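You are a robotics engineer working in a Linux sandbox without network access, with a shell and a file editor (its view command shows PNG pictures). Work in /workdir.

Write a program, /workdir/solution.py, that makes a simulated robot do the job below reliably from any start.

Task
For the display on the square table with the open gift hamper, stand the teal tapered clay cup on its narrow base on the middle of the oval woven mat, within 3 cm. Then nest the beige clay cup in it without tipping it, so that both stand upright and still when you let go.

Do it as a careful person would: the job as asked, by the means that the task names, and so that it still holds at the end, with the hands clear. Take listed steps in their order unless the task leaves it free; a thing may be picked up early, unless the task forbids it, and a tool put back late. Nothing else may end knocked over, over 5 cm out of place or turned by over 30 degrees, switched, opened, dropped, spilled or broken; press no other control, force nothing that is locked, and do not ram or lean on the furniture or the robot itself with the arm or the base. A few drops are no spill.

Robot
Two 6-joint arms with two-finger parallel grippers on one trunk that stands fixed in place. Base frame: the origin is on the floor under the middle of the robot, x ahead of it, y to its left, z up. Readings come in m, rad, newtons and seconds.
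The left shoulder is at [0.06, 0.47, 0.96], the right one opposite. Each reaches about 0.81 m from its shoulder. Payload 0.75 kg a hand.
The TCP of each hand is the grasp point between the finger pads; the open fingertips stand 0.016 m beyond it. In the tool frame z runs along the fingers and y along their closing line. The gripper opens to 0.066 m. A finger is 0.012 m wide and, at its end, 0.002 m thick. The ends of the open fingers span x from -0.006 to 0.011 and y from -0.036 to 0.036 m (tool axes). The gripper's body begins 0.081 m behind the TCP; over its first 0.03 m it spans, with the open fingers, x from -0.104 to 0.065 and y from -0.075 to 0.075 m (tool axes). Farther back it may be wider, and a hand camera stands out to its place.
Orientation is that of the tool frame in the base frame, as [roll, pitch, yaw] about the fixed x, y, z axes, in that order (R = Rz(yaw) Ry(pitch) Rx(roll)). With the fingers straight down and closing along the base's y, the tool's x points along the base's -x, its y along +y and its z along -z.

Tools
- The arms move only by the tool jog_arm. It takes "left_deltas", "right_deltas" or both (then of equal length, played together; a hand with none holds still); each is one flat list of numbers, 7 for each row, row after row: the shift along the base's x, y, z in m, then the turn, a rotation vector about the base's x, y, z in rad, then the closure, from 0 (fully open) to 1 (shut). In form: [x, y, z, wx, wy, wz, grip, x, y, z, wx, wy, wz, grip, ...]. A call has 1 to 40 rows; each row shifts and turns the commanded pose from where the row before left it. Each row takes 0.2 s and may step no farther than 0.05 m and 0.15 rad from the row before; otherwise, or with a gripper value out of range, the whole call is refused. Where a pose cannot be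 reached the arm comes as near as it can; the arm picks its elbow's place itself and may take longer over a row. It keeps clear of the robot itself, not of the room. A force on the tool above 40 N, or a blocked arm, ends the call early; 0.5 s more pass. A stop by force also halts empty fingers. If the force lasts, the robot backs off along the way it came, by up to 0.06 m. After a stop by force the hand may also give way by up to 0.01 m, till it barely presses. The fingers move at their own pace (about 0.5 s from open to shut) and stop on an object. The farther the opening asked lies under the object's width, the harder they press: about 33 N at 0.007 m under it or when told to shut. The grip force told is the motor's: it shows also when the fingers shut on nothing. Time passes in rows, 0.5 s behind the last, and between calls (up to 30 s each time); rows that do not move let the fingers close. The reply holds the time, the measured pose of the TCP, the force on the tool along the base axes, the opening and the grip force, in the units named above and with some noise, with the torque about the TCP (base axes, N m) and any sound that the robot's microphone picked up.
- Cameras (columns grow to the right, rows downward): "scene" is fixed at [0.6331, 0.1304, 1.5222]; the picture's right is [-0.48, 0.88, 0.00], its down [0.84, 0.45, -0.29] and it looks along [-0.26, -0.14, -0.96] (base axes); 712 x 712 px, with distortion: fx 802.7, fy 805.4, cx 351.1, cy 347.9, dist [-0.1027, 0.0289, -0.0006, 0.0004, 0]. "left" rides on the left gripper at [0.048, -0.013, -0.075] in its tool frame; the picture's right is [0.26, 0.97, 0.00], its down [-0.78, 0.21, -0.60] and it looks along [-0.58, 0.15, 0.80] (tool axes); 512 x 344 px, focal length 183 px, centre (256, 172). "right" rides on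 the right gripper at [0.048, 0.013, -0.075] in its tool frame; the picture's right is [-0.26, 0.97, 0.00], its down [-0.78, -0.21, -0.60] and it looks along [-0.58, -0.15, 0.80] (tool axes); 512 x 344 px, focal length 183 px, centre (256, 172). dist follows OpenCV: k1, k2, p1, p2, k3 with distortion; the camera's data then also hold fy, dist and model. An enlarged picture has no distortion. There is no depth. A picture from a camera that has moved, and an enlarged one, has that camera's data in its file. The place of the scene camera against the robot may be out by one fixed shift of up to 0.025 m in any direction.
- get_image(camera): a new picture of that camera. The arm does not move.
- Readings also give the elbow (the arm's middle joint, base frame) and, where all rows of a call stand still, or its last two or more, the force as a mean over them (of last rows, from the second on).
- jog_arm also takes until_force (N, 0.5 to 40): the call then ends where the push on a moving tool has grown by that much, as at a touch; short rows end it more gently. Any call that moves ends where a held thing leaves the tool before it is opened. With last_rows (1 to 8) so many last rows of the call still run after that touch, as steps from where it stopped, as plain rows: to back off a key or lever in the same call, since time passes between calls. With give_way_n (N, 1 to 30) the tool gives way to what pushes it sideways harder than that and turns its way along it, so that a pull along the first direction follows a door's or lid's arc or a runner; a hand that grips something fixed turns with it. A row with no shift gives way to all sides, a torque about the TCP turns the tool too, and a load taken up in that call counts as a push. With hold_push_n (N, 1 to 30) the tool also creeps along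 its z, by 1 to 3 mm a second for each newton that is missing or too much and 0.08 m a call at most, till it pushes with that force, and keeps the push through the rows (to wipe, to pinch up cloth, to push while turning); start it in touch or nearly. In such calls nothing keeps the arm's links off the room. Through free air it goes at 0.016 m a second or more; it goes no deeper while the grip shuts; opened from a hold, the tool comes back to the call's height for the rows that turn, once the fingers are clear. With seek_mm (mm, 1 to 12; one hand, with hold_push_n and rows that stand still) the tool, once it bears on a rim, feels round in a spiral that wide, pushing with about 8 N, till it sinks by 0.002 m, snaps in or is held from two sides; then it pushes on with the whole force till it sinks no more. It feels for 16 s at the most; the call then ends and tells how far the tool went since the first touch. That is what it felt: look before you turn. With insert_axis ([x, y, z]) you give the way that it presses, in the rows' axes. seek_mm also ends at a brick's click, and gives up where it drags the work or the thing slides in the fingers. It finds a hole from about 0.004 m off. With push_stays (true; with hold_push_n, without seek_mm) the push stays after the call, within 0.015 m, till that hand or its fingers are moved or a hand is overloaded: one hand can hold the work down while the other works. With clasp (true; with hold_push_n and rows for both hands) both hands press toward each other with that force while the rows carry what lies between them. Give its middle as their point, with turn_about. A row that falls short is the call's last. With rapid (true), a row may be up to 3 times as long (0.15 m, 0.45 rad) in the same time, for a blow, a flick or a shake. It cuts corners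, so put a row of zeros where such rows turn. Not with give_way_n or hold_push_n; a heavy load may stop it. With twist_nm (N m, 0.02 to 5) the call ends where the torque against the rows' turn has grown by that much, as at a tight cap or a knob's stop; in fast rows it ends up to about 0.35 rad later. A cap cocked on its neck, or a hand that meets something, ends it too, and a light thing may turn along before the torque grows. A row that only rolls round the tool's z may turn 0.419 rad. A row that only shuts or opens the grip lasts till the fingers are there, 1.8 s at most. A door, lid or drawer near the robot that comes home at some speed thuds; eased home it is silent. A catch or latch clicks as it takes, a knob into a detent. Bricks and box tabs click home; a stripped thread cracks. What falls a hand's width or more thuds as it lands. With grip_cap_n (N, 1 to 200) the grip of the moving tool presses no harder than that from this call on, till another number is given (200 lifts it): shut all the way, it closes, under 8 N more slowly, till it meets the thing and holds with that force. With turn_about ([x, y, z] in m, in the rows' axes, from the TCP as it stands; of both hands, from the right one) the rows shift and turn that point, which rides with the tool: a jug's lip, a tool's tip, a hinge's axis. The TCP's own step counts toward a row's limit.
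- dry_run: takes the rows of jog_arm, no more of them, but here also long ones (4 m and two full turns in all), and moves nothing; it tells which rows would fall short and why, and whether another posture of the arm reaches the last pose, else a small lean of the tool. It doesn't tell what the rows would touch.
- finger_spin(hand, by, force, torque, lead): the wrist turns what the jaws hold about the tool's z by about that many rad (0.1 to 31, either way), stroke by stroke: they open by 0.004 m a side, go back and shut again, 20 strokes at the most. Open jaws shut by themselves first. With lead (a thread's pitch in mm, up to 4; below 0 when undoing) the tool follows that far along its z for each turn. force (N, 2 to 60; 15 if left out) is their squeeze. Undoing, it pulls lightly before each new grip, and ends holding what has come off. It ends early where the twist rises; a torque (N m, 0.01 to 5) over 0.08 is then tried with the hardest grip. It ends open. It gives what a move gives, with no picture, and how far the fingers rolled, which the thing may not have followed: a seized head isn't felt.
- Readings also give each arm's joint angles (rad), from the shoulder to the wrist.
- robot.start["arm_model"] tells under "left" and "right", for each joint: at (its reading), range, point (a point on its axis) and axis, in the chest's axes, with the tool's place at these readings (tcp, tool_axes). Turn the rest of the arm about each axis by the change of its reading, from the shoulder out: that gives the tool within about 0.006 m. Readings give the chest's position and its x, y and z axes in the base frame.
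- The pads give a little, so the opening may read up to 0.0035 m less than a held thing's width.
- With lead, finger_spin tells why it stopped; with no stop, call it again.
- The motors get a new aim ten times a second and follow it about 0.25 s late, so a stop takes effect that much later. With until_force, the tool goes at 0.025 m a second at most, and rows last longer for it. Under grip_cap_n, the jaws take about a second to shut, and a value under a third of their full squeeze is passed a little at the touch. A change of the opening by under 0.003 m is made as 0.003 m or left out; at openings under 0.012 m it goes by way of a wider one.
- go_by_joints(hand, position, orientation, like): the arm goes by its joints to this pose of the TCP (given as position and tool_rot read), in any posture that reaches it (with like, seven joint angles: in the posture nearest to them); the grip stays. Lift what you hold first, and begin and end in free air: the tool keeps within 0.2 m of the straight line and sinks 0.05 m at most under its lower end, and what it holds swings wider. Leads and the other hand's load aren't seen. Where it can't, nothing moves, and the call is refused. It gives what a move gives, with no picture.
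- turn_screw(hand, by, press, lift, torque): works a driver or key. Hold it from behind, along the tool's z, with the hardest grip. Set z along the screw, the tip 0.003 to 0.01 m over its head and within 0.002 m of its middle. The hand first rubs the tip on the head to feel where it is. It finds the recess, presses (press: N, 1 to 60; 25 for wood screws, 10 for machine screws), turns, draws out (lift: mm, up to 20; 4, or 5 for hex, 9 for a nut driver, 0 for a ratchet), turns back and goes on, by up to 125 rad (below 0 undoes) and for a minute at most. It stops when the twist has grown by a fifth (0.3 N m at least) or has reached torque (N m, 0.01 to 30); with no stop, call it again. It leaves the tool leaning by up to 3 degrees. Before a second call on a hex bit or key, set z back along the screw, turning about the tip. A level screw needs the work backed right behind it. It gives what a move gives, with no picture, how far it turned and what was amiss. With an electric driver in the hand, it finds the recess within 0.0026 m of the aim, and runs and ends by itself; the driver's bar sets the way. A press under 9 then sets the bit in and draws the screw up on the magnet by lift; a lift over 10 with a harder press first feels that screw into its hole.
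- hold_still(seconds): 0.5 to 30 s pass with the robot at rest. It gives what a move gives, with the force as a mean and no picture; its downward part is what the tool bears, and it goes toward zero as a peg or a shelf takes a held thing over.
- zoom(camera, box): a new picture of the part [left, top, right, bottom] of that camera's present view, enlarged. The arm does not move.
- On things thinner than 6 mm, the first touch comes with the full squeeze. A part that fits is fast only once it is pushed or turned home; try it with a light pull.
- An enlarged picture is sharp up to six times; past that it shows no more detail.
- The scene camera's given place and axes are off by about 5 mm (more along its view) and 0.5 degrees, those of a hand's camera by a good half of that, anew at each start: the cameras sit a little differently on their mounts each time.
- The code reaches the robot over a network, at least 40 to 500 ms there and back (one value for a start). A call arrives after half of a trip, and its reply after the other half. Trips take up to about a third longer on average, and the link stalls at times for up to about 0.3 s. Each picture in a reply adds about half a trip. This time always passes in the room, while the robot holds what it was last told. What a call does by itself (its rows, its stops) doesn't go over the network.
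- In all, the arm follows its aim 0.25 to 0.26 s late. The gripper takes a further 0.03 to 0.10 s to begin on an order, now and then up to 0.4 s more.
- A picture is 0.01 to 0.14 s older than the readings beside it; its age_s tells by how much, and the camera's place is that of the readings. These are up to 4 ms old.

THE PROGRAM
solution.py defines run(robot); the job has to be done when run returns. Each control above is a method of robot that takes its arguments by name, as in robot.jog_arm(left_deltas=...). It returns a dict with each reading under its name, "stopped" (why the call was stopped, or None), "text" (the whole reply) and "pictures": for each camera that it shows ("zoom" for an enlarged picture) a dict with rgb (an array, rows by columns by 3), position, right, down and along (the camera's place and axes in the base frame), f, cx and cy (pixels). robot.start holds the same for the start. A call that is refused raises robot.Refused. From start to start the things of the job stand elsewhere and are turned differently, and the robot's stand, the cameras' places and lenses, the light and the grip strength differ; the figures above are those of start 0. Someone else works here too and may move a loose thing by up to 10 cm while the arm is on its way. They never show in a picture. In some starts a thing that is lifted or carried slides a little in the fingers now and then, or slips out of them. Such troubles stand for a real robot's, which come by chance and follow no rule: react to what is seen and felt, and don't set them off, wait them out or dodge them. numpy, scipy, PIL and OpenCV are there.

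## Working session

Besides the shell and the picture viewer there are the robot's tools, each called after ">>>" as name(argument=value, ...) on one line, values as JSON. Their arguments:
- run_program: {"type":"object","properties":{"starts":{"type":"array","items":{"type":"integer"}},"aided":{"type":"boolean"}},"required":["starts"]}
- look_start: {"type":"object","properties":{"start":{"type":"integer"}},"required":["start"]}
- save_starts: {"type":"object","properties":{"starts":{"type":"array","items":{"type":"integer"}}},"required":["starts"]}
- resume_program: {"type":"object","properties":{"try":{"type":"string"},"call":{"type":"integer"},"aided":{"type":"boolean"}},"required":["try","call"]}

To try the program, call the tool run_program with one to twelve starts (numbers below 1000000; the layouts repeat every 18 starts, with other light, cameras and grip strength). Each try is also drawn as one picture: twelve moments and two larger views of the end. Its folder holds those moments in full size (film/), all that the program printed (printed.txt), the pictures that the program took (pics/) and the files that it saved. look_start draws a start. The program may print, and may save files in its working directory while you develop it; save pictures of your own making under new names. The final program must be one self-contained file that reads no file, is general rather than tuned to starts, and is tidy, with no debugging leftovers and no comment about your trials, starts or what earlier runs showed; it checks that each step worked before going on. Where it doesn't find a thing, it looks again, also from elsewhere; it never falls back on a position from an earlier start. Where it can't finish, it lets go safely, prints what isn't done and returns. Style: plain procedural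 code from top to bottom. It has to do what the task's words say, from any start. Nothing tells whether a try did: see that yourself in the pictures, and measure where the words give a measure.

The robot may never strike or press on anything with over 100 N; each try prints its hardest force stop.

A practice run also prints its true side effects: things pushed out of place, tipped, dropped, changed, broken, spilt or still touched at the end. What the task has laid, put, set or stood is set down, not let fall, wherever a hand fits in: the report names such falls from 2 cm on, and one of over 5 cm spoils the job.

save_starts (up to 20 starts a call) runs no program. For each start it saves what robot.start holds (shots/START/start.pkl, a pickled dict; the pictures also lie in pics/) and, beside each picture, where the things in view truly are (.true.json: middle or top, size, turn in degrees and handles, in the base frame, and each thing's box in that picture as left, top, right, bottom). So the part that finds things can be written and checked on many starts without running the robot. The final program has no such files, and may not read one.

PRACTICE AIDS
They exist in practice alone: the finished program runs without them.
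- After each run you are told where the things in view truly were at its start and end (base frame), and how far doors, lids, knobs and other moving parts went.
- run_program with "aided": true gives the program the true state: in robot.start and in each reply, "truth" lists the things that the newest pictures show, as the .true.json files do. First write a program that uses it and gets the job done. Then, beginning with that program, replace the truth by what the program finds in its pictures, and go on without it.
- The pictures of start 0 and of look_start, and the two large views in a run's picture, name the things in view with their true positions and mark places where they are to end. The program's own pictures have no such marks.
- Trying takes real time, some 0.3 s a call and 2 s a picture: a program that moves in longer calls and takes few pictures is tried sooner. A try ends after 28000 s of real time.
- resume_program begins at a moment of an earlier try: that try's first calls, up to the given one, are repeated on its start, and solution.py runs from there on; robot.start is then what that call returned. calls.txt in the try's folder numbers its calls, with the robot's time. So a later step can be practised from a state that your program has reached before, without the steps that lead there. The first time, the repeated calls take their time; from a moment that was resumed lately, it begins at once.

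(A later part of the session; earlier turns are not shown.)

```bash
cd /workdir && cat src/b_see.py
```

```text
# ---------------------------------------------------------------- pictures

def project(view, points):
    rel = points - view["position"]
    depth = np.maximum(rel @ view["along"], 1e-3)
    x, y = rel @ view["right"] / depth, rel @ view["down"] / depth
    if view.get("dist") is not None:
        k1, k2, p1, p2, k3 = view["dist"]
        r = x * x + y * y
        gain = 1 + r * (k1 + r * (k2 + r * k3))
        x, y = (x * gain + 2 * p1 * x * y + p2 * (r + 2 * x * x),
                y * gain + 2 * p2 * x * y + p1 * (r + 2 * y * y))
    pixels = np.stack([view["cx"] + view["f"] * x, view["cy"] + view.get("fy", view["f"]) * y], -1)
    return np.clip(pixels - 0.5, -9000, 9000)


def rays(view, pixels):
    lens = np.array([[view["f"], 0, view["cx"]], [0, view.get("fy", view["f"]), view["cy"]], [0, 0, 1.0]])
    flat = cv2.undistortPoints(np.array(pixels, float).reshape(-1, 1, 2) + 0.5, lens, view.get("dist"))[:, 0]
    return flat[:, :1] * view["right"] + flat[:, 1:] * view["down"] + view["along"]


def on_plane(view, pixels, height):
    """Points at a height that the pixels look at."""
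    ways = rays(view, pixels)
    return view["position"] + ways * (height - view["position"][2]) / np.minimum(ways[:, 2:], -1e-3)


def sample(field, pixels):
    return map_coordinates(field, [pixels[..., 1], pixels[..., 0]], order=1)


def blurred(field, sigma):
    return cv2.GaussianBlur(field.astype(np.float32), (0, 0), sigma)


def hide(view, points):
    """Leave out the part of a picture that the convex body of these points covers."""
    hull = cv2.convexHull(project(view, points).round().astype(np.int32))
    cv2.fillConvexPoly(view["free"], hull, 0.0)
    cv2.polylines(view["free"], [hull], True, 0.0, 5)


def prepare(picture):
    """A picture with its colour ratios, its edges at two scales and a mask of what may be used."""
    view = dict(picture)
    rgb = np.asarray(picture["rgb"], np.float32)
    soft = blurred(rgb, 1.0) + 4
    view["ratios"] = np.log(soft[..., :2] / soft[..., 1:])
    view["bright"] = soft.mean(2)
    view["free"] = np.ones(rgb.shape[:2], np.float32)
    view["edges"] = []
    for sigma in (2.0, 0.9):
        lifted = blurred(np.sqrt(rgb / 255), sigma)
        gx, gy = np.gradient(lifted, axis=1), np.gradient(lifted, axis=0)
        size = np.sqrt((gx * gx + gy * gy).sum(2)) + 1e-6
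        scale = size * (np.sqrt(blurred(size * size, 3 * sigma)) + 0.012 / sigma)
        view["edges"].append(((gy * gy - gx * gx).sum(2) / scale, -2 * (gx * gy).sum(2) / scale))
    return view


def likeness(view, colour):
    """Per pixel, from 0 to 1, how well it matches a colour."""
    middle, spread = COLOURS[colour]
    off = (((view["ratios"] - middle) / spread) ** 2).sum(2)
    return view["free"] / (1 + off ** 3)


def edge_match(view, scale, starts, ends):
    """How strongly the picture shows an edge along each short line in space."""
    a, b = project(view, starts), project(view, ends)
    middle, (dx, dy) = (a + b) / 2, np.moveaxis(unit(b - a), -1, 0)
    even, odd = view["edges"][scale]
    match = sample(even, middle) * (dx * dx - dy * dy) + sample(odd, middle) * 2 * dx * dy
    return match * sample(view["free"], middle)


# ---------------------------------------------------------------- cups in pictures
# A cup is a dict: "rim" is the middle of its rim, "axes" has its long way as x and its axis as z.

def upright(rim, spin=0.0):
    return {"rim": np.array(rim, float), "axes": turned(UP * spin)}


def cup_points(cup, local):
    return cup["rim"] + (local * CUP_OVAL) @ cup["axes"].T


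def cup_body(cup, count=24):
    return cup_points(cup, np.vstack([ring(r, h, count) for r, h in CUP_RINGS + ((RIM_RADIUS, 0),)]))


def cup_lines(view, cup):
    """The lines of a cup that a camera sees, in the cup's axes: starts, ends and weights."""
    def within(local, radius):
        outline = project(view, cup_points(cup, ring(radius, 0, 32))).astype(np.float32)
        return np.array([cv2.pointPolygonTest(outline, (float(u), float(v)), False) > 0
                         for u, v in project(view, cup_points(cup, local))])

    parts = [(loop, np.roll(loop, -1, 0), weight) for loop, weight in
             ((ring(RIM_RADIUS, 0, 56), 1.0), (ring(MOUTH_RADIUS, 0, 40), 0.6))]
    floor = ring(*CUP_FLOOR, 24)
    seen = within(floor, MOUTH_RADIUS - 0.002)
    parts.append((floor[seen], np.roll(floor, -1, 0)[seen], 0.5))
    body = np.vstack([ring(r, h, 36) for r, h in CUP_RINGS])
    hull = body[cv2.convexHull(project(view, cup_points(cup, body)).astype(np.float32), returnPoints=False)[:, 0]]
    for a, b in zip(hull, np.roll(hull, -1, 0)):
        steps = np.linspace(a, b, 2 + int(np.linalg.norm(b - a) / 0.006))
        seen = ~within((steps[1:] + steps[:-1]) / 2, RIM_RADIUS + 0.002)
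        parts.append((steps[:-1][seen], steps[1:][seen], 0.6))
    weights = np.concatenate([np.full(len(a), weight) for a, _, weight in parts])
    return (np.vstack([p[0] for p in parts]) * CUP_OVAL, np.vstack([p[1] for p in parts]) * CUP_OVAL,
            weights / weights.sum())


def fit_cup(view, colour, guess, shift, tilt, spin):
    """Fit a cup's lines to a picture; shift, tilt and spin tell how far off the guess may be."""
    doubt = np.r_[np.broadcast_to(shift, 3), tilt, tilt, spin]
    found = np.zeros(6)

    def posed(x):
        return guess["rim"] + x[..., :3], turned(x[..., 3:] * [1, 1, 0]) @ guess["axes"] @ turned(x[..., 3:] * UP)

    for scale, spread in ((0, np.minimum(doubt, [0.004, 0.004, 0.005, 0.06, 0.06, 0.8])),
                          (1, np.minimum(doubt, [0.001, 0.001, 0.002, 0.03, 0.03, 0.5]))):
        starts, ends, weights = cup_lines(view, dict(zip(("rim", "axes"), posed(found))))

        def score(x):
            rim, axes = posed(x)
            a, b = (rim[:, None] + p @ axes.transpose(0, 2, 1) for p in (starts, ends))
            return edge_match(view, scale, a, b) @ weights - 0.008 * ((x / doubt) ** 2).sum(1)

        found, value = climb(score, found, spread, rounds=14, count=200)
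    cup = dict(zip(("rim", "axes"), posed(found)), value=value)
    rim = cup_points(cup, ring(RIM_RADIUS, 0, 56))
    lip = project(view, cup_points(cup, np.vstack([ring(0.0362, 0, 56), ring(0.032, 0, 56)])))
    cup["seen"] = sample(view["free"], project(view, rim)).mean()
    cup["sharp"] = edge_match(view, 1, rim, np.roll(rim, -1, 0)).mean() / max(cup["seen"], 0.01)
    cup["tint"] = sample(likeness(view, colour), lip).sum() / max(sample(view["free"], lip).sum(), 1)
    return cup


def convincing(cup):
    return cup["seen"] > 0.25 and cup["sharp"] > 0.4 and cup["tint"] > 0.3


def round_places(view, tint, radius, places, count):
    """Those of the places, a few apart, that look most like the middle of a tinted, level circle."""
    edge = ring(radius, 0, 28)
    inside = np.vstack([ring(radius * 0.93, 0, 14), ring(radius * 0.75, 0, 10)])
    colour = sample(tint, project(view, places[:, None] + inside)).mean(1)
    keep = np.argsort(-colour)[:6000]
    places = places[keep]
    match = edge_match(view, 0, places[:, None] + edge, places[:, None] + np.roll(edge, -1, 0)).mean(1)
    value = np.maximum(match, 0) * (0.15 + colour[keep])
    best = []
    for _ in range(count):
        k = np.argmax(value)
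        best.append((places[k], value[k]))
        value = np.where(np.linalg.norm(places - places[k], axis=1) < 0.009, -1, value)
    return best


def spot_cup(view, colour, guess, reach, tilt=0.07, spin=0.3, rise=0.012):
    """Search a picture for a cup within reach of a guess. None where it isn't there."""
    steps = np.arange(-reach, reach + 1e-6, 0.002 if reach < 0.05 else 0.003)
    places = guess["rim"] + lattice(steps, steps, np.linspace(-rise, rise, 1 + 2 * int(rise / 0.006)))
    fits = [fit_cup(view, colour, dict(guess, rim=place), [0.01, 0.01, rise], tilt, spin)
            for place, _ in round_places(view, likeness(view, colour), RIM_RADIUS - 0.001, places, 3)]
    return max(filter(convincing, fits), key=lambda cup: cup["value"], default=None)


# ---------------------------------------------------------------- the display in the scene picture
# The other things are [x, y, turn] on the table.

def placed(pose, points):
    pose = np.asarray(pose)
    foot = np.stack([pose[..., 0], pose[..., 1], np.full(pose.shape[:-1], TABLE_TOP)], -1)
    return foot[..., None, :] + points @ np.swapaxes(turned(pose[..., 2:] * UP), -1, -2)


def table_places(view, height, step, hamper=None):
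    """Places at a height all over a picture or, given the hamper, on the table round it."""
    rows, columns = view["free"].shape
    corners = on_plane(view, lattice([0, columns], [0, rows]), height)
    low, high = np.maximum(corners.min(0), -1.0), np.minimum(corners.max(0), 1.0)
    places = lattice(np.arange(low[0], high[0], step), np.arange(low[1], high[1], step), [height])
    return places if hamper is None else places[level_distance(places, hamper) < TABLE_REACH]


def fit_thing(view, field, groups, places, turns, outline=None):
    """Pose at which weighted groups of points gather most of a field and an outline lies on edges."""
    if not len(places):
        return None, 0.0
    points = np.vstack([group for group, _ in groups])
    weights = np.concatenate([np.full(len(group), weight / len(group)) for group, weight in groups])
    pixel = (view["position"][2] - TABLE_TOP) / view["f"]
    coarse, fine = blurred(field, 0.005 / pixel), blurred(field, 0.002 / pixel)
    poses = np.vstack([np.c_[places[:, :2], np.full(len(places), turn)] for turn in turns])

    def score(x, source, scale):
        value = sample(source, project(view, placed(x, points))) @ weights
        if outline is None:
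            return value
        line = placed(x, outline)
        return value + 0.5 * edge_match(view, scale, line[:, :-1], line[:, 1:]).mean(1)

    value = np.concatenate([score(part, coarse, 0) for part in np.array_split(poses, 1 + len(poses) // 1000)])
    fits = []
    for _ in range(6):
        k = np.argmax(value)
        pose, _ = climb(lambda x: score(x, coarse, 0), poses[k], np.array([0.008, 0.008, 0.12]), 5, 100)
        fits.append(climb(lambda x: score(x, fine, 1), pose, np.array([0.002, 0.002, 0.02]), 5, 100))
        value[(level_distance(poses, poses[k]) < 0.025) & (np.cos(poses[:, 2] - poses[k, 2]) > 0.9)] = -9
    return max(fits, key=lambda fit: fit[1])


def frame_line(half_x, half_y, height, count):
    """Points along a level rectangle, from its back left corner by way of the front."""
    corners = np.array([[-1, 1, 1], [-1, -1, 1], [1, -1, 1], [1, 1, 1], [-1, 1, 1]]) * [half_x, half_y, height]
    return np.vstack([np.linspace(a, b, count, endpoint=False) for a, b in zip(corners, corners[1:])] + [corners[:1]])


def hamper_lid():
    lid = lattice(np.linspace(-0.13, 0.13, 6), [0.0], np.linspace(0.13, 0.28, 4))
    lid[:, 1] = 0.05 + 0.23 * lid[:, 2]
    return lid


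def find_hamper(view):
    """The red box by its rim, its opening and the lid that leans at its back."""
    red = likeness(view, "red")
    solid = cv2.morphologyEx((red > 0.5).astype(np.uint8), cv2.MORPH_OPEN, np.ones((5, 5)))
    count, _, stats, middles = cv2.connectedComponentsWithStats(solid)
    if count < 2:
        return None
    x, y, z = HAMPER_HALF
    near = on_plane(view, middles[1 + np.argmax(stats[1:, cv2.CC_STAT_AREA])], TABLE_TOP + 3 * z)[0]
    places = table_places(view, TABLE_TOP, 0.012)
    rim = frame_line(x - 0.003, y - 0.003, 2 * z, 12)[4:33]
    opening = lattice(np.linspace(-0.11, 0.11, 6), [-0.082, -0.07, -0.04], [2 * z])
    before = lattice(np.linspace(-0.11, 0.11, 6), [-y - 0.015, -y - 0.04], [0.0])
    pose, value = fit_thing(view, cv2.dilate(red, np.ones((3, 3))),
                            ((rim, 1.0), (opening, -0.8), (before, -0.8), (hamper_lid(), 0.4)),
                            places[level_distance(places, near) < 0.2], np.arange(0, 2 * np.pi, np.pi / 24), rim)
    return pose if value > 0.6 else None


def find_mat(view, hamper):
    shade = np.log(view["bright"])
    weave = np.clip(blurred(np.abs(shade - blurred(shade, 2.5)), 3) / 0.03 - 0.5, 0, 1)
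    woven = likeness(view, "woven")
    field = woven * (1.5 * weave - 0.5) - np.maximum(likeness(view, "olive"), likeness(view, "ochre")) * (1 - woven)
    oval = ring(1, 1, 40) * [*MAT_HALF, MAT_THICK]
    outward = unit(oval / np.square([*MAT_HALF, np.inf]))
    middle = np.vstack([oval[::2] * [0.3, 0.3, 1], oval[::2] * [0.65, 0.65, 1]])
    places = table_places(view, TABLE_TOP, 0.012, hamper)
    pose, value = fit_thing(view, field, ((middle, 0.3), (oval - 0.004 * outward, 0.35), (oval + 0.004 * outward, -0.35)),
                            places[sample(blurred(field, 25), project(view, places)) > 0],
                            np.arange(0, np.pi, np.pi / 16))
    return pose if value > 0.35 else None


def find_carton(view, hamper):
    """The tall green incense box that stands on the table."""
    green = likeness(view, "green")
    x, y, z = CARTON_HALF
    top, body = (lattice(np.linspace(-x, x, 4) * 0.8, [-0.6 * y, 0.6 * y], heights)
                 for heights in ([2 * z], np.linspace(0.01, 1.7 * z, 6)))
    places = table_places(view, TABLE_TOP + 2 * z, 0.005, hamper)
    pose, value = fit_thing(view, green, ((top, 0.6), (body, 0.4)), places[sample(green, project(view, places)) > 0.5],
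                            np.arange(0, np.pi, np.pi / 10), frame_line(x, y, 2 * z, 5))
    return pose if value > 0.8 else None


def find_holder(view, hamper):
    """The white dish that holds the incense stick."""
    tint = likeness(view, "white") * np.clip(view["bright"] / 60 - 1, 0, 1)
    (place, value), = round_places(view, tint, HOLDER_RADIUS, table_places(view, TABLE_TOP + 0.015, 0.003, hamper), 1)
    return np.r_[place[:2], 0.0] if value > 0.3 else None


def hide_hamper(view, hamper):
    x, y, z = HAMPER_HALF
    hide(view, placed(hamper, np.vstack([lattice([-x, x], [-y, y], [0, 2 * z]), hamper_lid()])))




# ---------------------------------------------------------------- where a hand truly is
# The readings are off by some degrees and up to a few cm from the scene camera's map. The straight
# lines of the room give the hand camera's turn, and the outlines of the mapped things its place.

def hide_fingers(view, position, axes, opening):
    for side in (-1, 1):
        corners = np.vstack([lattice(x, side * (opening / 2 + np.array(y)), [z]) for z, x, y in FINGER_SECTIONS])
        hide(view, position + corners @ axes.T)
    view["free"][-36:] = 0
    view["free"][[0, -1]] = view["free"][:, [0, -1]] = 0


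def straight_lines(view):
    """Of each straight edge: the normal of its plane through the camera, its way in that plane, its length."""
    grey = (16 * np.sqrt(np.asarray(view["rgb"], np.float32)).mean(2)).clip(0, 255).astype(np.uint8)
    found = cv2.createLineSegmentDetector().detect(grey)[0]
    ends = np.zeros((0, 2, 2)) if found is None else found.reshape(-1, 2, 2)
    length = np.linalg.norm(ends[:, 1] - ends[:, 0], axis=1)
    keep = (length > 12) & (sample(view["free"], np.linspace(ends[:, 0], ends[:, 1], 5)).mean(0) > 0.7)
    first, last = (rays(view, np.vstack([ends[keep, k], [0, 0]]))[:-1] for k in (0, 1))
    normal = unit(np.cross(first, last))
    return normal, np.cross(normal, unit(first + last)), length[keep]


def line_support(lines, directions, width):
    """How much of the straight edges runs along one of some directions in space."""
    normal, way, length = lines
    off = np.arctan2(abs(directions @ normal.T), abs(directions @ way.T)).min(-2)
    return (np.sqrt(length) / (1 + (off / (width * (0.004 + 0.35 / length))) ** 2) ** 2).sum(-1)


def find_room_turn(view, mat):
    """The direction of the table's edges and the walls, which the mat lies along."""
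    turns = mat[2] + np.arange(-0.15, 0.15, 0.003)
    sides = np.swapaxes(turned(turns[:, None] * UP), 1, 2)[:, :2]
    return turns[np.argmax(line_support(straight_lines(view), sides, 2.0) * (1 - 20 * (turns - mat[2]) ** 2))]


def find_turn_error(view, turns, doubt):
    """The rotation vector that puts a camera right, by the vertical lines and those along the turns."""
    lines = straight_lines(view)
    directions = np.vstack([UP] + [turned(turn * UP).T[:2] for turn in turns])

    def score(x, width):
        return line_support(lines, directions @ turned(x), width) - ((x / doubt) ** 2).sum(1)

    tries = lattice(*[np.linspace(-2 * doubt, 2 * doubt, 17)] * 3)
    value = np.concatenate([score(part, 1.5) for part in np.array_split(tries, 8)])
    return climb(lambda x: score(x, 1.0), tries[np.argmax(value)], np.full(3, 0.01), 8, 80)


def box_lines(view, pose, half):
    """Points along those edges of a box on the table that face a camera."""
    eye = (view["position"] - placed(pose, UP[None] * half[2])[0]) @ turned(pose[2] * UP)
    lines = []
    for axis in range(3):
        for signs in lattice([-1, 1], [-1, 1]):
            corner = np.insert(signs, axis, 0) * half
            if np.any(np.delete(eye / np.where(corner, corner, 1), axis) > 1):
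                reach = np.eye(3)[axis] * half[axis]
                line = np.linspace(corner - reach, corner + reach, 2 + int(2 * half[axis] / 0.012))
                lines.append(placed(pose, line + UP * half[2]))
    return lines


def find_place_error(view, things, cups, doubt):
    """The shift that puts a camera right, by the outlines of the mapped things."""
    loops = [cup_points(cup, ring(RIM_RADIUS, 0, 24)) for cup in cups]
    loops += [placed(things[name], loop) for name, loop in (("holder", ring(HOLDER_RADIUS, 0.015, 24)),
                                                           ("mat", ring(1, 1, 56) * [*MAT_HALF, MAT_THICK]))]
    lines = [np.vstack([loop, loop[:1]]) for loop in loops]
    lines += box_lines(view, things["hamper"], np.array(HAMPER_HALF)) + box_lines(view, things["carton"], np.array(CARTON_HALF))
    starts, ends = np.vstack([line[:-1] for line in lines]), np.vstack([line[1:] for line in lines])
    ahead = (starts - view["position"]) @ view["along"] > 0.04
    starts, ends = starts[ahead], ends[ahead]

    def score(x):
        return edge_match(view, 0, starts - x[:, None], ends - x[:, None]).sum(1) - ((x / doubt) ** 2).sum(1)

    tries = lattice(*[np.arange(-2 * d, 2 * d + 1e-6, step) for d, step in zip(doubt, (0.004, 0.004, 0.006))])
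    value = np.concatenate([score(part) for part in np.array_split(tries, 1 + len(tries) // 500)])
    return climb(score, tries[np.argmax(value)], np.full(3, 0.002), 5, 80)
```

```bash
cd /workdir && cat src/c_plan.py src/d_move.py
```

```text
# ---------------------------------------------------------------- reach and room
# A stance is where the wrist is (heading and distance from the shoulder, height) and its three joint angles.

def read_pose(reading, hand):
    return np.array(reading[hand + "_position"]), Rotation.from_euler("xyz", reading[hand + "_tool_rot"]).as_matrix()


def describe_arm(start, hand):
    """An arm's sizes and its camera's mount; shift and skew take its readings to the map."""
    model = start["arm_model"][hand]
    shoulder, elbow, wrist = np.array(model["point"])[[1, 3, 5]]
    upper, fore, palm = np.linalg.norm([elbow - shoulder, wrist - elbow, model["tcp"] - wrist], axis=1)
    position, axes = read_pose(start, hand)
    camera = start["pictures"][hand]
    mount = np.array([camera["position"] - position, camera["right"], camera["down"], camera["along"]]) @ axes
    return {"shoulder": shoulder + start["chest position"], "upper": upper, "fore": fore, "palm": palm,
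            "mount": mount, "shift": np.zeros(3), "skew": np.eye(3), "closure": 0.0}


def forearm(arm, stance):
    """The wrist's place, the forearm's axes (z along it) and the upper arm's rise."""
    heading, out, height = stance[..., 0], stance[..., 1], stance[..., 2] - arm["shoulder"][2]
    span, slope = np.hypot(out, height), np.arctan2(height, out)
    rise, drop = (np.arccos(np.clip((a * a + span * span - b * b) / (2 * a * span), -1, 1))
                  for a, b in ((arm["upper"], arm["fore"]), (arm["fore"], arm["upper"])))
    axes = turned(heading[..., None] * UP) @ turned((np.pi / 2 + drop - slope)[..., None] * [0, 1, 0])
    reach = np.stack([out * np.cos(heading), out * np.sin(heading), height], -1)
    return arm["shoulder"] + arm["shift"] + reach, axes, slope + rise


def stance_of(arm, position, axes):
    axes = arm["skew"].T @ axes
    wrist = position - arm["shift"] - arm["palm"] * axes[..., 2]
    x, y, _ = np.moveaxis(wrist - arm["shoulder"], -1, 0)
    place = np.stack([np.arctan2(y, x), np.hypot(x, y), wrist[..., 2]], -1)
    m = np.swapaxes(forearm(arm, place)[1], -1, -2) @ axes
    return np.concatenate([place, np.stack([np.arctan2(m[..., 1, 2], m[..., 0, 2]), np.arccos(m[..., 2, 2].clip(-1, 1)),
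                                            np.arctan2(m[..., 2, 1], -m[..., 2, 0])], -1)], -1)


def pose_of(arm, stance):
    wrist, axes, _ = forearm(arm, stance)
    axes = axes @ turned(stance[..., 3:4] * UP) @ turned(stance[..., 4:5] * [0, 1, 0]) @ turned(stance[..., 5:] * UP)
    return wrist + arm["palm"] * axes[..., 2], arm["skew"] @ axes


def overhead(arm, position, axes):
    """The pose at travel height from which the hand comes down to a pose."""
    stance = stance_of(arm, position, axes)
    stance[..., 1], stance[..., 2] = stance[..., 1].clip(0.28, 0.52), TRAVEL_HEIGHT
    return forearm(arm, stance)[0] + arm["palm"] * axes[..., 2] @ arm["skew"]


def ease(arm, position, axes):
    """How far poses are, in rad, from the joints' limits, a stretched arm and a straight wrist."""
    stance = stance_of(arm, position, axes)
    _, out, height, roll, pitch, spin = np.moveaxis(stance, -1, 0)
    slack = arm["upper"] + arm["fore"] - np.hypot(out, height - arm["shoulder"][2])
    return np.min([forearm(arm, stance)[2] - 0.16, 8 * (slack - 0.012), 4 * (out - 0.14), 2.9 - abs(roll),
                   2.9 - abs(spin), pitch - 0.25, 2.15 - pitch], 0)


def obstacles(job, without):
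    """Columns round all that stands on the table, but for cups at the given places, and round the robot's plate."""
    columns = [ROBOT_PLATE]
    for name, parts in COLUMNS.items():
        if job["things"].get(name) is not None:
            pose = job["things"][name]
            for x, y, *sizes, top in parts:
                columns.append((*placed(pose, np.array([[x, y, 0]]))[0, :2], pose[2], *sizes, TABLE_TOP + top))
    for cup in job["cups"].values():
        if level_distance(cup["rim"], np.array(without)).min() > 0.03:
            columns.append((*cup["rim"][:2], 0, 0, 0, RIM_RADIUS, cup["rim"][2]))
    return np.array(columns)


def room(columns, middles, radii):
    """The least gap between a group of balls and the columns."""
    x, y, turn, half_x, half_y, rounding, top = columns.T
    dx, dy = middles[..., :1] - x, middles[..., 1:2] - y
    along = abs(dx * np.cos(turn) + dy * np.sin(turn)) - half_x
    across = abs(dy * np.cos(turn) - dx * np.sin(turn)) - half_y
    beside = np.hypot(along.clip(0), across.clip(0)) + np.maximum(along, across).clip(max=0) - rounding
    over = middles[..., 2:] - top
    gap = np.hypot(beside.clip(0), over.clip(0)) + np.maximum(beside, over).clip(max=0)
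    return (gap.min(-1) - radii).min(-1)


def hand_room(columns, arm, position, axes, opening):
    fingers = np.array(FINGER_BALLS) + [0, opening / 2, 0, 0]
    balls = np.vstack([fingers, fingers * [1, -1, 1, 1], BODY_BALLS])
    middles = position[..., None, :] + balls[:, :3] @ np.swapaxes(axes, -1, -2)
    wrist, along, _ = forearm(arm, stance_of(arm, position, axes))
    sleeve = wrist[..., None, :] - np.linspace(0.05, 0.25, 5)[:, None] * along[..., None, :, 2]
    return np.minimum(room(columns, middles, balls[:, 3]), room(columns, sleeve, FOREARM_RADIUS))


def cup_room(columns, rim):
    """The gap beside and under an upright cup."""
    return room(columns, rim[..., None, :] + cup_body(upright(np.zeros(3)), 16), 0.0)


def strain(gap, leeway):
    """A cost that rises as room and reach run out; from FORBIDDEN on, the motion is not to be made."""
    return ((1 - gap / 0.035).clip(0) ** 2 * 3 + (1 - leeway / 0.3).clip(0) ** 2
            + FORBIDDEN * ((gap < 0.003) | (leeway < 0)))


# ---------------------------------------------------------------- plans
# A cup is wider than the gripper, so it is taken by its wall. A grip is the side of the hand that
# the cup is on, the hand's tilt about its closing line, and its heading.

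def pinch(rim, side, tilt, heading):
    side, tilt, heading = (np.asarray(value, float)[..., None] for value in (side, tilt, heading))
    level = turned(heading * UP)
    axes = level @ turned(side * [WALL_LEAN, 0, 0]) @ turned((np.pi - tilt) * [0, 1, 0])
    return rim - side * WALL_RADIUS * level[..., 1] - GRIP_DEPTH * UP, axes


def visit_cost(columns, arm, position, axes):
    """Cost of coming down to poses from travel height with open fingers."""
    hover = position + HOVER * UP
    line = np.concatenate([np.linspace(position, hover, 4), np.linspace(hover, overhead(arm, hover, axes), 6)[1:]])
    axes = np.broadcast_to(axes, line.shape + (3,))
    return strain(hand_room(columns, arm, line, axes, OPENING).min(0), ease(arm, line, axes).min(0))


def carry_way(start, end, lift, bow):
    """Places of a cup's rim from over its start to the end, bowed to one side."""
    first, last = start + lift * UP, end + max(start[2] + lift - end[2], 0) * UP
    middle = np.r_[(first + last)[:2] / 2, last[2]] + bow * unit(np.cross(UP, end - start))
    return np.vstack([np.linspace(first, middle, 5), np.linspace(middle, last, 5)[1:]])


def plan_move(job, colour, end, over):
    """The cheapest way to take a cup, carry its rim to some way over the end and set it down there."""
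    start = job["cups"][colour]["rim"]
    columns = obstacles(job, [start])
    ways = [(carry_way(start, end + over * UP, lift, bow), 12 * lift + 10 * abs(bow))
            for lift in (LIFT, 0.06, 0.1, 0.18) for bow in (0, -0.02, 0.02, -0.04, 0.04)]
    ways = [(way, cost + 6 * (1 - cup_room(columns, way[1:-2]).min() / 0.02).clip(0) ** 2) for way, cost in ways]
    ways = sorted(ways, key=lambda way: way[1])[:4]
    headings = np.radians(np.arange(-180, 180, 10))
    grips = lattice([-1, 1], np.radians([-30, -20, -10, 0, 10, 20, 30, 40]), headings)
    turns = (headings[None] - headings[:, None] + np.pi) % (2 * np.pi) - np.pi
    options = []
    for hand, arm in job["arms"].items():
        take, leave = (visit_cost(obstacles(job, [start, rim]), arm, *pinch(rim, *grips.T)).reshape(-1, len(headings))
                       for rim in (start, end))
        side, tilt, _ = grips[::len(headings)].T
        liking = 4 * (tilt - 0.2) ** 2 + 0.15 * (side * arm["mount"][0, 1] > 0)
        cost = liking[:, None, None] + take[:, :, None] + leave[:, None, :] + 0.4 * turns ** 2
        for k, a, b in zip(*np.unravel_index(np.argsort(cost, None)[:25], cost.shape)):
            for way, way_cost in ways:
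                along = headings[a] + np.linspace(0, turns[a, b], len(way))
                poses = pinch(way, side[k], tilt[k], along)
                total = cost[k, a, b] + way_cost + strain(hand_room(columns, arm, *poses, 0.0).min(), ease(arm, *poses).min())
                total += FORBIDDEN * (abs(np.diff(stance_of(arm, *poses)[:, 3:], axis=0)).max() > 0.7)
                options.append({"cost": total, "hand": hand, "grip": (side[k], tilt[k], headings[a]),
                                "way": way, "headings": along, "end": end})
    best = min(options, key=lambda option: option["cost"])
    return best if best["cost"] < FORBIDDEN else None


# ---------------------------------------------------------------- motions

def hand_pose(job, hand):
    position, axes = read_pose(job["reading"], hand)
    return position + job["arms"][hand]["shift"], job["arms"][hand]["skew"] @ axes


def jog(job, hand, poses, pace):
    """Lead the hand through poses, from where it is read to be. False where it was stopped."""
    position, axes = hand_pose(job, hand)
    rows = []
    for goal, goal_axes in poses:
        shift, turn = goal - position, turn_between(axes, goal_axes)
        count = 1 + int(max(np.linalg.norm(shift) / pace, np.linalg.norm(turn) / min(5 * pace, 0.14)))
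        rows += [[*shift / count, *turn / count, job["arms"][hand]["closure"]]] * count
        position, axes = goal, goal_axes
    for k in range(0, len(rows), 40):
        job["reading"] = job["robot"].jog_arm(**{hand + "_deltas": np.ravel(rows[k:k + 40]).tolist()})
        if job["reading"]["stopped"]:
            return False
    return True


def settle(job, hand, position, axes, near=0.002, pace=0.012):
    """Go straight to a pose, then make up for what the soft joints fall short by.

    A hand that ends a little low is left so, as it would first take up slack and then jump up.
    """
    for _ in range(4):
        now, now_axes = hand_pose(job, hand)
        miss = position - now
        miss[2] *= not 0 < miss[2] < 0.007
        if np.linalg.norm(miss) + 0.05 * np.linalg.norm(turn_between(now_axes, axes)) < near:
            break
        if not jog(job, hand, [(now + miss, axes)], pace):
            return False
    return np.linalg.norm(hand_pose(job, hand)[0] - position) < 0.02


def set_fingers(job, hand, opening):
    job["arms"][hand]["closure"] = 1 - opening / FULL_OPENING
    job["reading"] = job["robot"].jog_arm(**{hand + "_deltas": [0, 0, 0, 0, 0, 0, job["arms"][hand]["closure"]] * 2})


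def travel(job, hand, position, axes):
    """Rise to travel height, swing over with the wrist bent, and come down to a pose."""
    arm = job["arms"][hand]
    here, here_axes = hand_pose(job, hand)
    clear = here + UP * np.clip(TABLE_TOP + CUP_HEIGHT + HOVER - here[2], 0, HOVER)
    stances = [stance_of(arm, overhead(arm, p, a), a) for p, a in ((clear, here_axes), (position, axes))]
    steps = 2 + int(np.max(abs(stances[1] - stances[0]) / [0.085, 0.04, 0.04, 0.12, 0.12, 0.12]))
    swing = list(zip(*pose_of(arm, np.linspace(*stances, steps))))
    return jog(job, hand, [(clear, here_axes)] + swing + [(position, axes)], 0.04)


def park(job, hand):
    """Fold an arm in front of the chest, out of the scene camera's view of the table."""
    arm = job["arms"][hand]
    stance = np.array([-np.sign(arm["shoulder"][1]) * PARK[0], PARK[1], TRAVEL_HEIGHT + 0.03, 0, 1.2, 0])
    position, axes = pose_of(arm, stance)
    return np.linalg.norm(hand_pose(job, hand)[0] - position) < 0.04 or travel(job, hand, position, axes)
```

```bash
cd /workdir && cat src/e_job.py dev/shim.py dev/build.sh dev/p.sh dev/common.py
```

```text
# ---------------------------------------------------------------- looking

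def scene_view(job, around=None):
    """The scene camera's picture, or its enlargement round a place."""
    if around is None:
        return prepare(job["robot"].get_image(camera="scene")["pictures"]["scene"])
    scene = job["scene"]
    half = 0.075 * scene["f"] / np.linalg.norm(around - scene["position"])
    middle = project(scene, around).clip(half, np.array(scene["free"].shape[::-1]) - half)
    box = np.r_[middle - half, middle + half].round().astype(int).tolist()
    picture = job["robot"].zoom(camera="scene", box=box)["pictures"]["zoom"]
    scale = 240 / picture["rgb"].shape[1]
    rgb = cv2.resize(picture["rgb"], None, fx=scale, fy=scale, interpolation=cv2.INTER_AREA)
    return prepare(dict(picture, rgb=rgb, **{key: picture[key] * scale for key in ("f", "fy", "cx", "cy") if key in picture}))


def place_camera(job, hand, view):
    position, axes = hand_pose(job, hand)
    place, view["right"], view["down"], view["along"] = job["arms"][hand]["mount"] @ axes.T
    view["position"] = position + place


def look(job, hand, turn_doubt=0.02, place_doubt=None, hold=None):
    """A picture of a hand's camera; the hand's skew and, given a doubt, its shift are put right by it."""
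    arm, things = job["arms"][hand], job["things"]
    view = prepare(job["robot"].get_image(camera=hand)["pictures"][hand])
    place_camera(job, hand, view)
    hide_fingers(view, *hand_pose(job, hand), job["reading"][hand + "_grip_width"])
    around = dict(view, free=view["free"].copy())
    if hold:
        hide(around, cup_body(in_room(hold, *hand_pose(job, hand))))
    plain = dict(around, free=around["free"].copy())
    hide(plain, placed(things["mat"], ring(1, 0, 24) * [*MAT_HALF, 0]))
    turn, support = find_turn_error(plain, (job["room"], things["hamper"][2]), turn_doubt)
    if support > 30:
        arm["skew"] = turned(turn) @ arm["skew"]
    if place_doubt:
        place_camera(job, hand, around)
        shift, match = find_place_error(around, things, job["cups"].values(), place_doubt * np.array([1, 1, 0.5]))
        if match > 30:
            arm["shift"] = arm["shift"] + shift
    place_camera(job, hand, view)
    return view


def survey(job):
    """Map the table from the scene camera."""
    view = job["scene"] = scene_view(job)
    things = job["things"]
    hamper = things["hamper"] = find_hamper(view)
    hide_hamper(view, hamper)
    for name, find in (("mat", find_mat), ("carton", find_carton), ("holder", find_holder)):
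        things[name] = find(view, hamper)
    job["room"] = find_room_turn(view, things["mat"])
    job["cups"] = {}
    for colour in ("teal", "beige"):
        places = table_places(view, TABLE_TOP + CUP_HEIGHT, 0.003, hamper)
        (place, value), = round_places(view, likeness(view, colour), RIM_RADIUS - 0.001, places, 1)
        cup = spot_cup(scene_view(job, place), colour, upright(place), 0.01, 0.02, 2.0, 0.001)
        if cup:
            job["cups"][colour] = upright(cup["rim"], np.arctan2(cup["axes"][1, 0], cup["axes"][0, 0]))


# ---------------------------------------------------------------- handling a cup
# A hold is a cup in the tool's axes.

def in_hand(cup, position, axes):
    return {"rim": (cup["rim"] - position) @ axes, "axes": axes.T @ cup["axes"]}


def in_room(hold, position, axes):
    return {"rim": position + axes @ hold["rim"], "axes": axes @ hold["axes"]}


def bearing(hold, rim, axes):
    """The pose nearest to some axes at which the held cup is upright with its rim at a place."""
    axes = turned(righting(axes @ hold["axes"][:, 2])) @ axes
    return rim - axes @ hold["rim"], axes


def approach(job, colour, end, over):
    """Plan, go over the cup and find out where the hand truly is; then plan again with that."""
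    for _ in range(2):
        plan = plan_move(job, colour, end, over)
        if plan is None:
            return None
        hand = plan["hand"]
        position, axes = pinch(job["cups"][colour]["rim"], *plan["grip"])
        job["arms"][hand]["closure"] = 1 - OPENING / FULL_OPENING
        if not (park(job, HANDS[hand == "left"]) and travel(job, hand, overhead(job["arms"][hand], position, axes), axes)):
            return None
        look(job, hand, 0.06, 0.025)
    return plan


def take(job, colour, plan):
    """Come down on a cup in stages and pinch its wall. None where it isn't, or doesn't stay, as mapped."""
    hand, cup = plan["hand"], job["cups"][colour]
    for height, place_doubt, leeway in ((HOVER, 0.01, 0.018), (0.035, None, 0.01), (0.004, None, 0.007)):
        position, axes = pinch(cup["rim"], *plan["grip"])
        if not settle(job, hand, position + height * UP, axes, 0.002 + 0.06 * height, 0.012 + 0.2 * height):
            return None
        view = look(job, hand, 0.025, place_doubt)
        seen = spot_cup(view, colour, cup, leeway, 0.012, 1.0, 0.012 if place_doubt else 0.006)
        if seen is None or level_distance(seen["rim"], cup["rim"]) > leeway:
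            return None
        cup = dict(seen, axes=turned(righting(seen["axes"][:, 2])) @ seen["axes"])
    if not settle(job, hand, *pinch(cup["rim"], *plan["grip"])):
        return None
    set_fingers(job, hand, 0.0)
    plan["way"][:3] += np.linspace(1, 0, 3, endpoint=False)[:, None] * (cup["rim"] - job["cups"][colour]["rim"])
    del job["cups"][colour]
    return check_hold(job, hand, colour, in_hand(cup, *hand_pose(job, hand)))[0]


def check_hold(job, hand, colour, hold, place_doubt=None):
    """How the cup now sits in the fingers, or None where it doesn't; and the picture round it."""
    view = look(job, hand, 0.03, place_doubt, hold)
    pose = hand_pose(job, hand)
    cup = spot_cup(view, colour, in_room(hold, *pose), 0.008, 0.08, 0.1, 0.009)
    if cup is None or job["reading"][hand + "_grip_width"] < 0.001:
        return None, view
    hide(view, cup_body(cup))
    return in_hand(cup, *pose), view


def carry(job, colour, plan, hold):
    """Lift the cup and take it along the planned way, in stretches that make up for the arm's sag."""
    hand, (side, tilt, _) = plan["hand"], plan["grip"]
    turns = pinch(plan["way"], side, tilt, plan["headings"])[1]
    for first, last in ((0, 1), (1, 5), (5, 9)):
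        poses = [bearing(hold, rim, axes) for rim, axes in zip(plan["way"][first:last], turns[first:last])]
        if not (jog(job, hand, poses, 0.02) and settle(job, hand, *poses[-1], 0.005)):
            return None
        hold, _ = check_hold(job, hand, colour, hold, 0.008 if last == 9 else None)
        if hold is None:
            return None
    return hold


def let_go(job, hand):
    """Open the fingers round the wall and rise straight out of the cup."""
    position, axes = hand_pose(job, hand)
    set_fingers(job, hand, 0.03)
    settle(job, hand, position + 0.05 * UP, axes, 0.012, 0.015)
    set_fingers(job, hand, OPENING)


def stand(job, colour, plan, hold):
    hand = plan["hand"]
    position, axes = bearing(hold, plan["end"], hand_pose(job, hand)[1])
    if not settle(job, hand, position + 0.008 * UP, axes, 0.003):
        return False
    jog(job, hand, [(position - 0.004 * UP, axes)], 0.005)
    let_go(job, hand)
    return True


def nest(job, colour, plan, hold):
    hand, teal = plan["hand"], job["cups"]["teal"]
    for rise in (0.095, 0.075, 0.055):
        hold, view = check_hold(job, hand, colour, hold)
        seen = spot_cup(view, "teal", teal, 0.018 if rise > 0.09 else 0.006, 0.012, 1.0, 0.009)
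        teal = seen or teal
        position, axes = bearing(hold, teal["rim"] + rise * UP, hand_pose(job, hand)[1])
        settle(job, hand, position, axes)
    for rise in (0.05, 0.045, 0.04, 0.036):
        look(job, hand)
        jog(job, hand, [bearing(hold, teal["rim"] + rise * UP, axes)], 0.005)
    look(job, hand)
    let_go(job, hand)
    spot_cup(look(job, hand), "beige", dict(in_room(hold, position, axes), rim=teal["rim"] + 0.04 * UP), 0.012)


def begin(robot):
    return {"robot": robot, "reading": robot.start, "things": {}, "cups": {},
            "arms": {hand: describe_arm(robot.start, hand) for hand in HANDS}}


def run(robot):
    job = begin(robot)
    for _ in range(6):
        for hand in HANDS:
            park(job, hand)
        survey(job)
        if len(job["cups"]) < 2:
            return
        middle = np.r_[job["things"]["mat"][:2], TABLE_TOP + MAT_THICK + CUP_HEIGHT]
        if level_distance(job["cups"]["teal"]["rim"], middle) > 0.018:
            colour, end, over, finish = "teal", middle, 0.022, stand
        else:
            job["cups"]["teal"]["rim"][2] = middle[2]
            colour, end, over, finish = "beige", job["cups"]["teal"]["rim"] + NEST_RISE * UP, CUP_HEIGHT - NEST_RISE + 0.02, nest
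        plan = approach(job, colour, end, over)
        hold = plan and take(job, colour, plan)
        hold = hold and carry(job, colour, plan, hold)
        if hold:
            finish(job, colour, plan, hold)
            if colour == "beige":
                park(job, plan["hand"])
                scene_view(job)
                return
        elif plan:
            look(job, plan["hand"])
            let_go(job, plan["hand"])


# ======== development wrapper
import pickle as _pk, time as _time, traceback as _tb
np.set_printoptions(suppress=True, linewidth=200, precision=4)
_LOG = []
_ST = {"truth": [], "n": 0}
def _cups():
    return [t for t in _ST["truth"] if t["name"] == "clay cup"]
class _Spy:
    def __init__(self, robot):
        self.r, self.start, self.Refused = robot, robot.start, robot.Refused
        self.last = robot.start
    def __getattr__(self, name):
        def call(**k):
            r = getattr(self.r, name)(**k)
            _ST["n"] += 1
            _LOG.append((_ST["n"], name, k, r))
            if name == "jog_arm":
                for h in HANDS:
                    if h + "_deltas" in k:
                        rows = np.reshape(k[h + "_deltas"], (-1, 7))
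                        want = np.array(self.last[h + "_position"]) + rows[:, :3].sum(0)
                        R = Rotation.from_euler("xyz", self.last[h + "_tool_rot"])
                        for w in rows[:, 3:6]: R = Rotation.from_rotvec(w) * R
                        e = (Rotation.from_euler("xyz", r[h + "_tool_rot"]) * R.inv()).as_rotvec()
                        print("#%d %.1fs %s %d rows d=%s -> %s err mm %s deg %s F %s w %.4f/%.0fN %s" % (_ST["n"], r["clock"], h[0], len(rows), (1000 * rows[:, :3].sum(0)).round(0), r[h + "_position"],
                              (1000 * (r[h + "_position"] - want)).round(1), np.degrees(e).round(1), r[h + "_contact_force"], r[h + "_grip_width"], r[h + "_grasp_force"], r["stopped"] or ""),
                              *[l for l in r["text"].split("\n") if "sound" in l or "heard" in l or "thud" in l])
            if "clock" in r and "left_position" in r: self.last = r
            if r.get("truth") is not None and r.get("pictures"):
                _ST["truth"] = r["truth"]
                print("#%d %s %s" % (_ST["n"], name, k.get("camera")), "TRUE", [(t["centre"], "tilt", t["tilt"], "yaw", t["yaw"]) for t in _cups()])
            elif r.get("pictures"): print("#%d %s %s" % (_ST["n"], name, k.get("camera")))
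            return r
        return call
_spot = spot_cup
def spot_cup(view, colour, guess, *a, **k):
    c = _spot(view, colour, guess, *a, **k)
    _LOG.append((_ST["n"], "spot", dict(colour=colour, guess=guess, a=a, k=k, free=np.packbits(view["free"] > 0.5), position=view["position"]), c))
    if c is None: print("    spot", colour, "NONE")
    else: print("    spot", colour, "rim", c["rim"], "moved", (1000 * (c["rim"] - guess["rim"])).round(1), "tilt", np.degrees(-righting(c["axes"][:, 2]))[:2].round(1),
                "spin %.0f val %.2f seen %.2f sharp %.2f tint %.2f" % (np.degrees(np.arctan2(c["axes"][1, 0], c["axes"][0, 0])), c["value"], c["seen"], c["sharp"], c["tint"]))
    return c
_plan = plan_move
def plan_move(job, colour, *a, **k):
    p = _plan(job, colour, *a, **k)
    print("    plan", colour, p and ("cost %.2f" % p["cost"], p["hand"], p["grip"][0], np.degrees([*p["grip"][1:], p["headings"][-1]]).round(), p["way"][[0, 4, -1]].round(3).tolist()))
    return p
_survey = survey
def survey(job, *a, **k):
    o = _survey(job, *a, **k)
    print("    survey", {n: v if v is None else v.round(3).tolist() for n, v in job["things"].items()}, {n: c["rim"].round(3).tolist() for n, c in job["cups"].items()}, "room %.1f" % np.degrees(job.get("room", 0)))
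    return o
_fte, _fpe, _look = find_turn_error, find_place_error, look
def find_turn_error(view, *a):
    r = _fte(view, *a); _ST["note"] = "turn %s (%.0f)" % (np.degrees(r[0]).round(1), r[1]); return r
def find_place_error(view, *a):
    r = _fpe(view, *a); _ST["note"] += " place %s (%.0f)" % ((1000 * r[0]).round(), r[1]); return r
def look(job, hand, *a, **k):
    v = _look(job, hand, *a, **k); arm = job["arms"][hand]
    print("    look", _ST["note"], "=> skew", np.degrees(Rotation.from_matrix(arm["skew"]).as_rotvec()).round(1), "shift", (1000 * arm["shift"]).round())
    _LOG.append((_ST["n"], "look", dict(hand=hand, a=a, k=k), dict(cam={q: v[q] for q in ("position", "right", "down", "along")}, pose=hand_pose(job, hand), width=job["reading"][hand + "_grip_width"], things=dict(job["things"]), cups=dict(job["cups"]), room=job["room"])))
    return v
_run = run
def run(robot):
    t0 = _time.process_time()
    try: _run(_Spy(robot))
    except Exception: print("CRASH", _tb.format_exc())
    print("cpu %.1f" % (_time.process_time() - t0))
    _pk.dump([(0, "start", {}, robot.start)] + _LOG, open("log.pkl", "wb"))
#!/bin/bash
cd /workdir; cat src/[a-y]_*.py > dev/sol.py
if [ "$1" = final ]; then cp dev/sol.py solution.py; elif [ -n "$1" ]; then cat dev/sol.py $1 > solution.py; fi
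#!/bin/bash
sed 's/TRUE //; s/, .tilt., / t/g; s/, .yaw., / y/g; s/np.float64//g' /workdir/runs/$1/printed.txt | cut -c1-${2:-190}
import json,pickle,cv2,numpy as np,sys
sys.path.insert(0,'/workdir/dev')
from mont import mont
def load(i):
    d=pickle.load(open(f'/workdir/shots/{i}/start.pkl','rb'))
    th=[]
    for c in('scene','left','right'):
        for t in json.load(open(f'/workdir/shots/{i}/pics/000_{c}.true.json'))['things']:
            if not any(t['name']==o['name'] and t['centre']==o['centre'] for o in th): th.append(t)
    return d,th
def proj(p,P):
    P=np.atleast_2d(P)-p['position']
    x=P@p['right']/(P@p['along']); y=P@p['down']/(P@p['along'])
    if 'dist' in p:
        k1,k2,p1,p2,k3=p['dist']; r=x*x+y*y; g=1+k1*r+k2*r*r+k3*r**3
        x,y=x*g+2*p1*x*y+p2*(r+2*x*x), y*g+p1*(r+2*y*y)+2*p2*x*y
    return np.c_[p['cx']+p['f']*x,p['cy']+p.get('fy',p['f'])*y]
def circ(c,r,n=60):
    a=np.linspace(0,2*np.pi,n,endpoint=False)
    return np.c_[c[0]+r*np.cos(a),c[1]+r*np.sin(a),np.full(n,c[2])]
from scipy.spatial.transform import Rotation as Rot
from scipy.optimize import least_squares
def thing_pts(t):
    c=np.array(t['centre']); s=np.array(t['size'])/2; n=t['name']
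    if t['tilt']>3: return None
    a=np.linspace(0,2*np.pi,48,endpoint=False); e=np.c_[np.cos(a),np.sin(a)]
    def ring(k,z): return np.c_[e*s[:2]*k,np.full(48,z)]
    if n=='clay cup': L=np.vstack([ring(1,s[2]),ring(.88,-0.0),ring(.6,-s[2])])
    elif n in('incense box','hamper box','hamper insert','display table'): L=np.array([[x,y,z] for x in(-1,1) for y in(-1,1) for z in(-1,1)])*s
    elif 'jar' in n: L=np.vstack([ring(.95,s[2]),ring(1,0),ring(1,-s[2])])
    elif n=='oval woven mat': L=np.vstack([ring(1,s[2]),ring(1,-s[2])])
    elif n=='incense holder': L=np.vstack([ring(1,-s[2]),ring(1,-s[2]+0.01)])
    else: return None
    return c+Rot.from_euler('z',t['yaw'],degrees=True).apply(L)
def moved(p,x):
    R=Rot.from_rotvec(x[3:]); q=dict(p); q['position']=np.array(p['position'])+x[:3]
    for k in('right','down','along'): q[k]=R.apply(np.array(p[k]))
    return q
def true_cam(p,things,verbose=False):
    T=[(thing_pts(t),np.array(t['box'],float),t['name']) for t in things if 'box' in t]
    T=[(P,b,n) for P,b,n in T if P is not None and ((P-p['position'])@p['along']).min()>0.03 and np.abs(b).max()<900]
    def res(x):
        q=moved(p,x); o=[]
        for P,b,n in T:
            u=proj(q,P); o.append(np.r_[u.min(0),u.max(0)]-b)
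        return np.r_[np.concatenate(o),x[:3]/0.03,x[3:]/0.3]
    s=least_squares(res,np.zeros(6),x_scale=0.01); s=least_squares(res,s.x,loss='cauchy',f_scale=1,x_scale=0.01)
    r=res(s.x)[:-6]
    if verbose:
        for (P,b,n),e in zip(T,r.reshape(-1,4)): print('    ',n,b,e.round(1))
    return s.x,np.median(np.abs(r)),len(T)
import os
STARTS=sorted(int(x) for x in os.listdir('/workdir/shots'))
def scene_true(i):
    f=f'/workdir/shots/{i}/cam.pkl'; d,th=load(i)
    if not os.path.exists(f):
        x,e,n=true_cam(d['pictures']['scene'],json.load(open(f'/workdir/shots/{i}/pics/000_scene.true.json'))['things']); pickle.dump(x,open(f,'wb'))
    return d,th,moved(d['pictures']['scene'],pickle.load(open(f,'rb')))
def named(th):
    m=[t for t in th if t['name']=='oval woven mat'][0]; a=np.radians(m['yaw']+180); u=np.array([np.cos(a),np.sin(a),0]); v=np.array([u[1],-u[0],0]); c=np.array(m['centre'])*[1,1,0]
    cups=sorted([t for t in th if t['name']=='clay cup'],key=lambda t:-(np.array(t['centre'])-c)@u)
    W=lambda a,b,z:c+a*u+b*v+[0,0,z]
    return dict(teal=cups[0],beige=cups[1],mat=m,W=W,yaw=m['yaw'])
```

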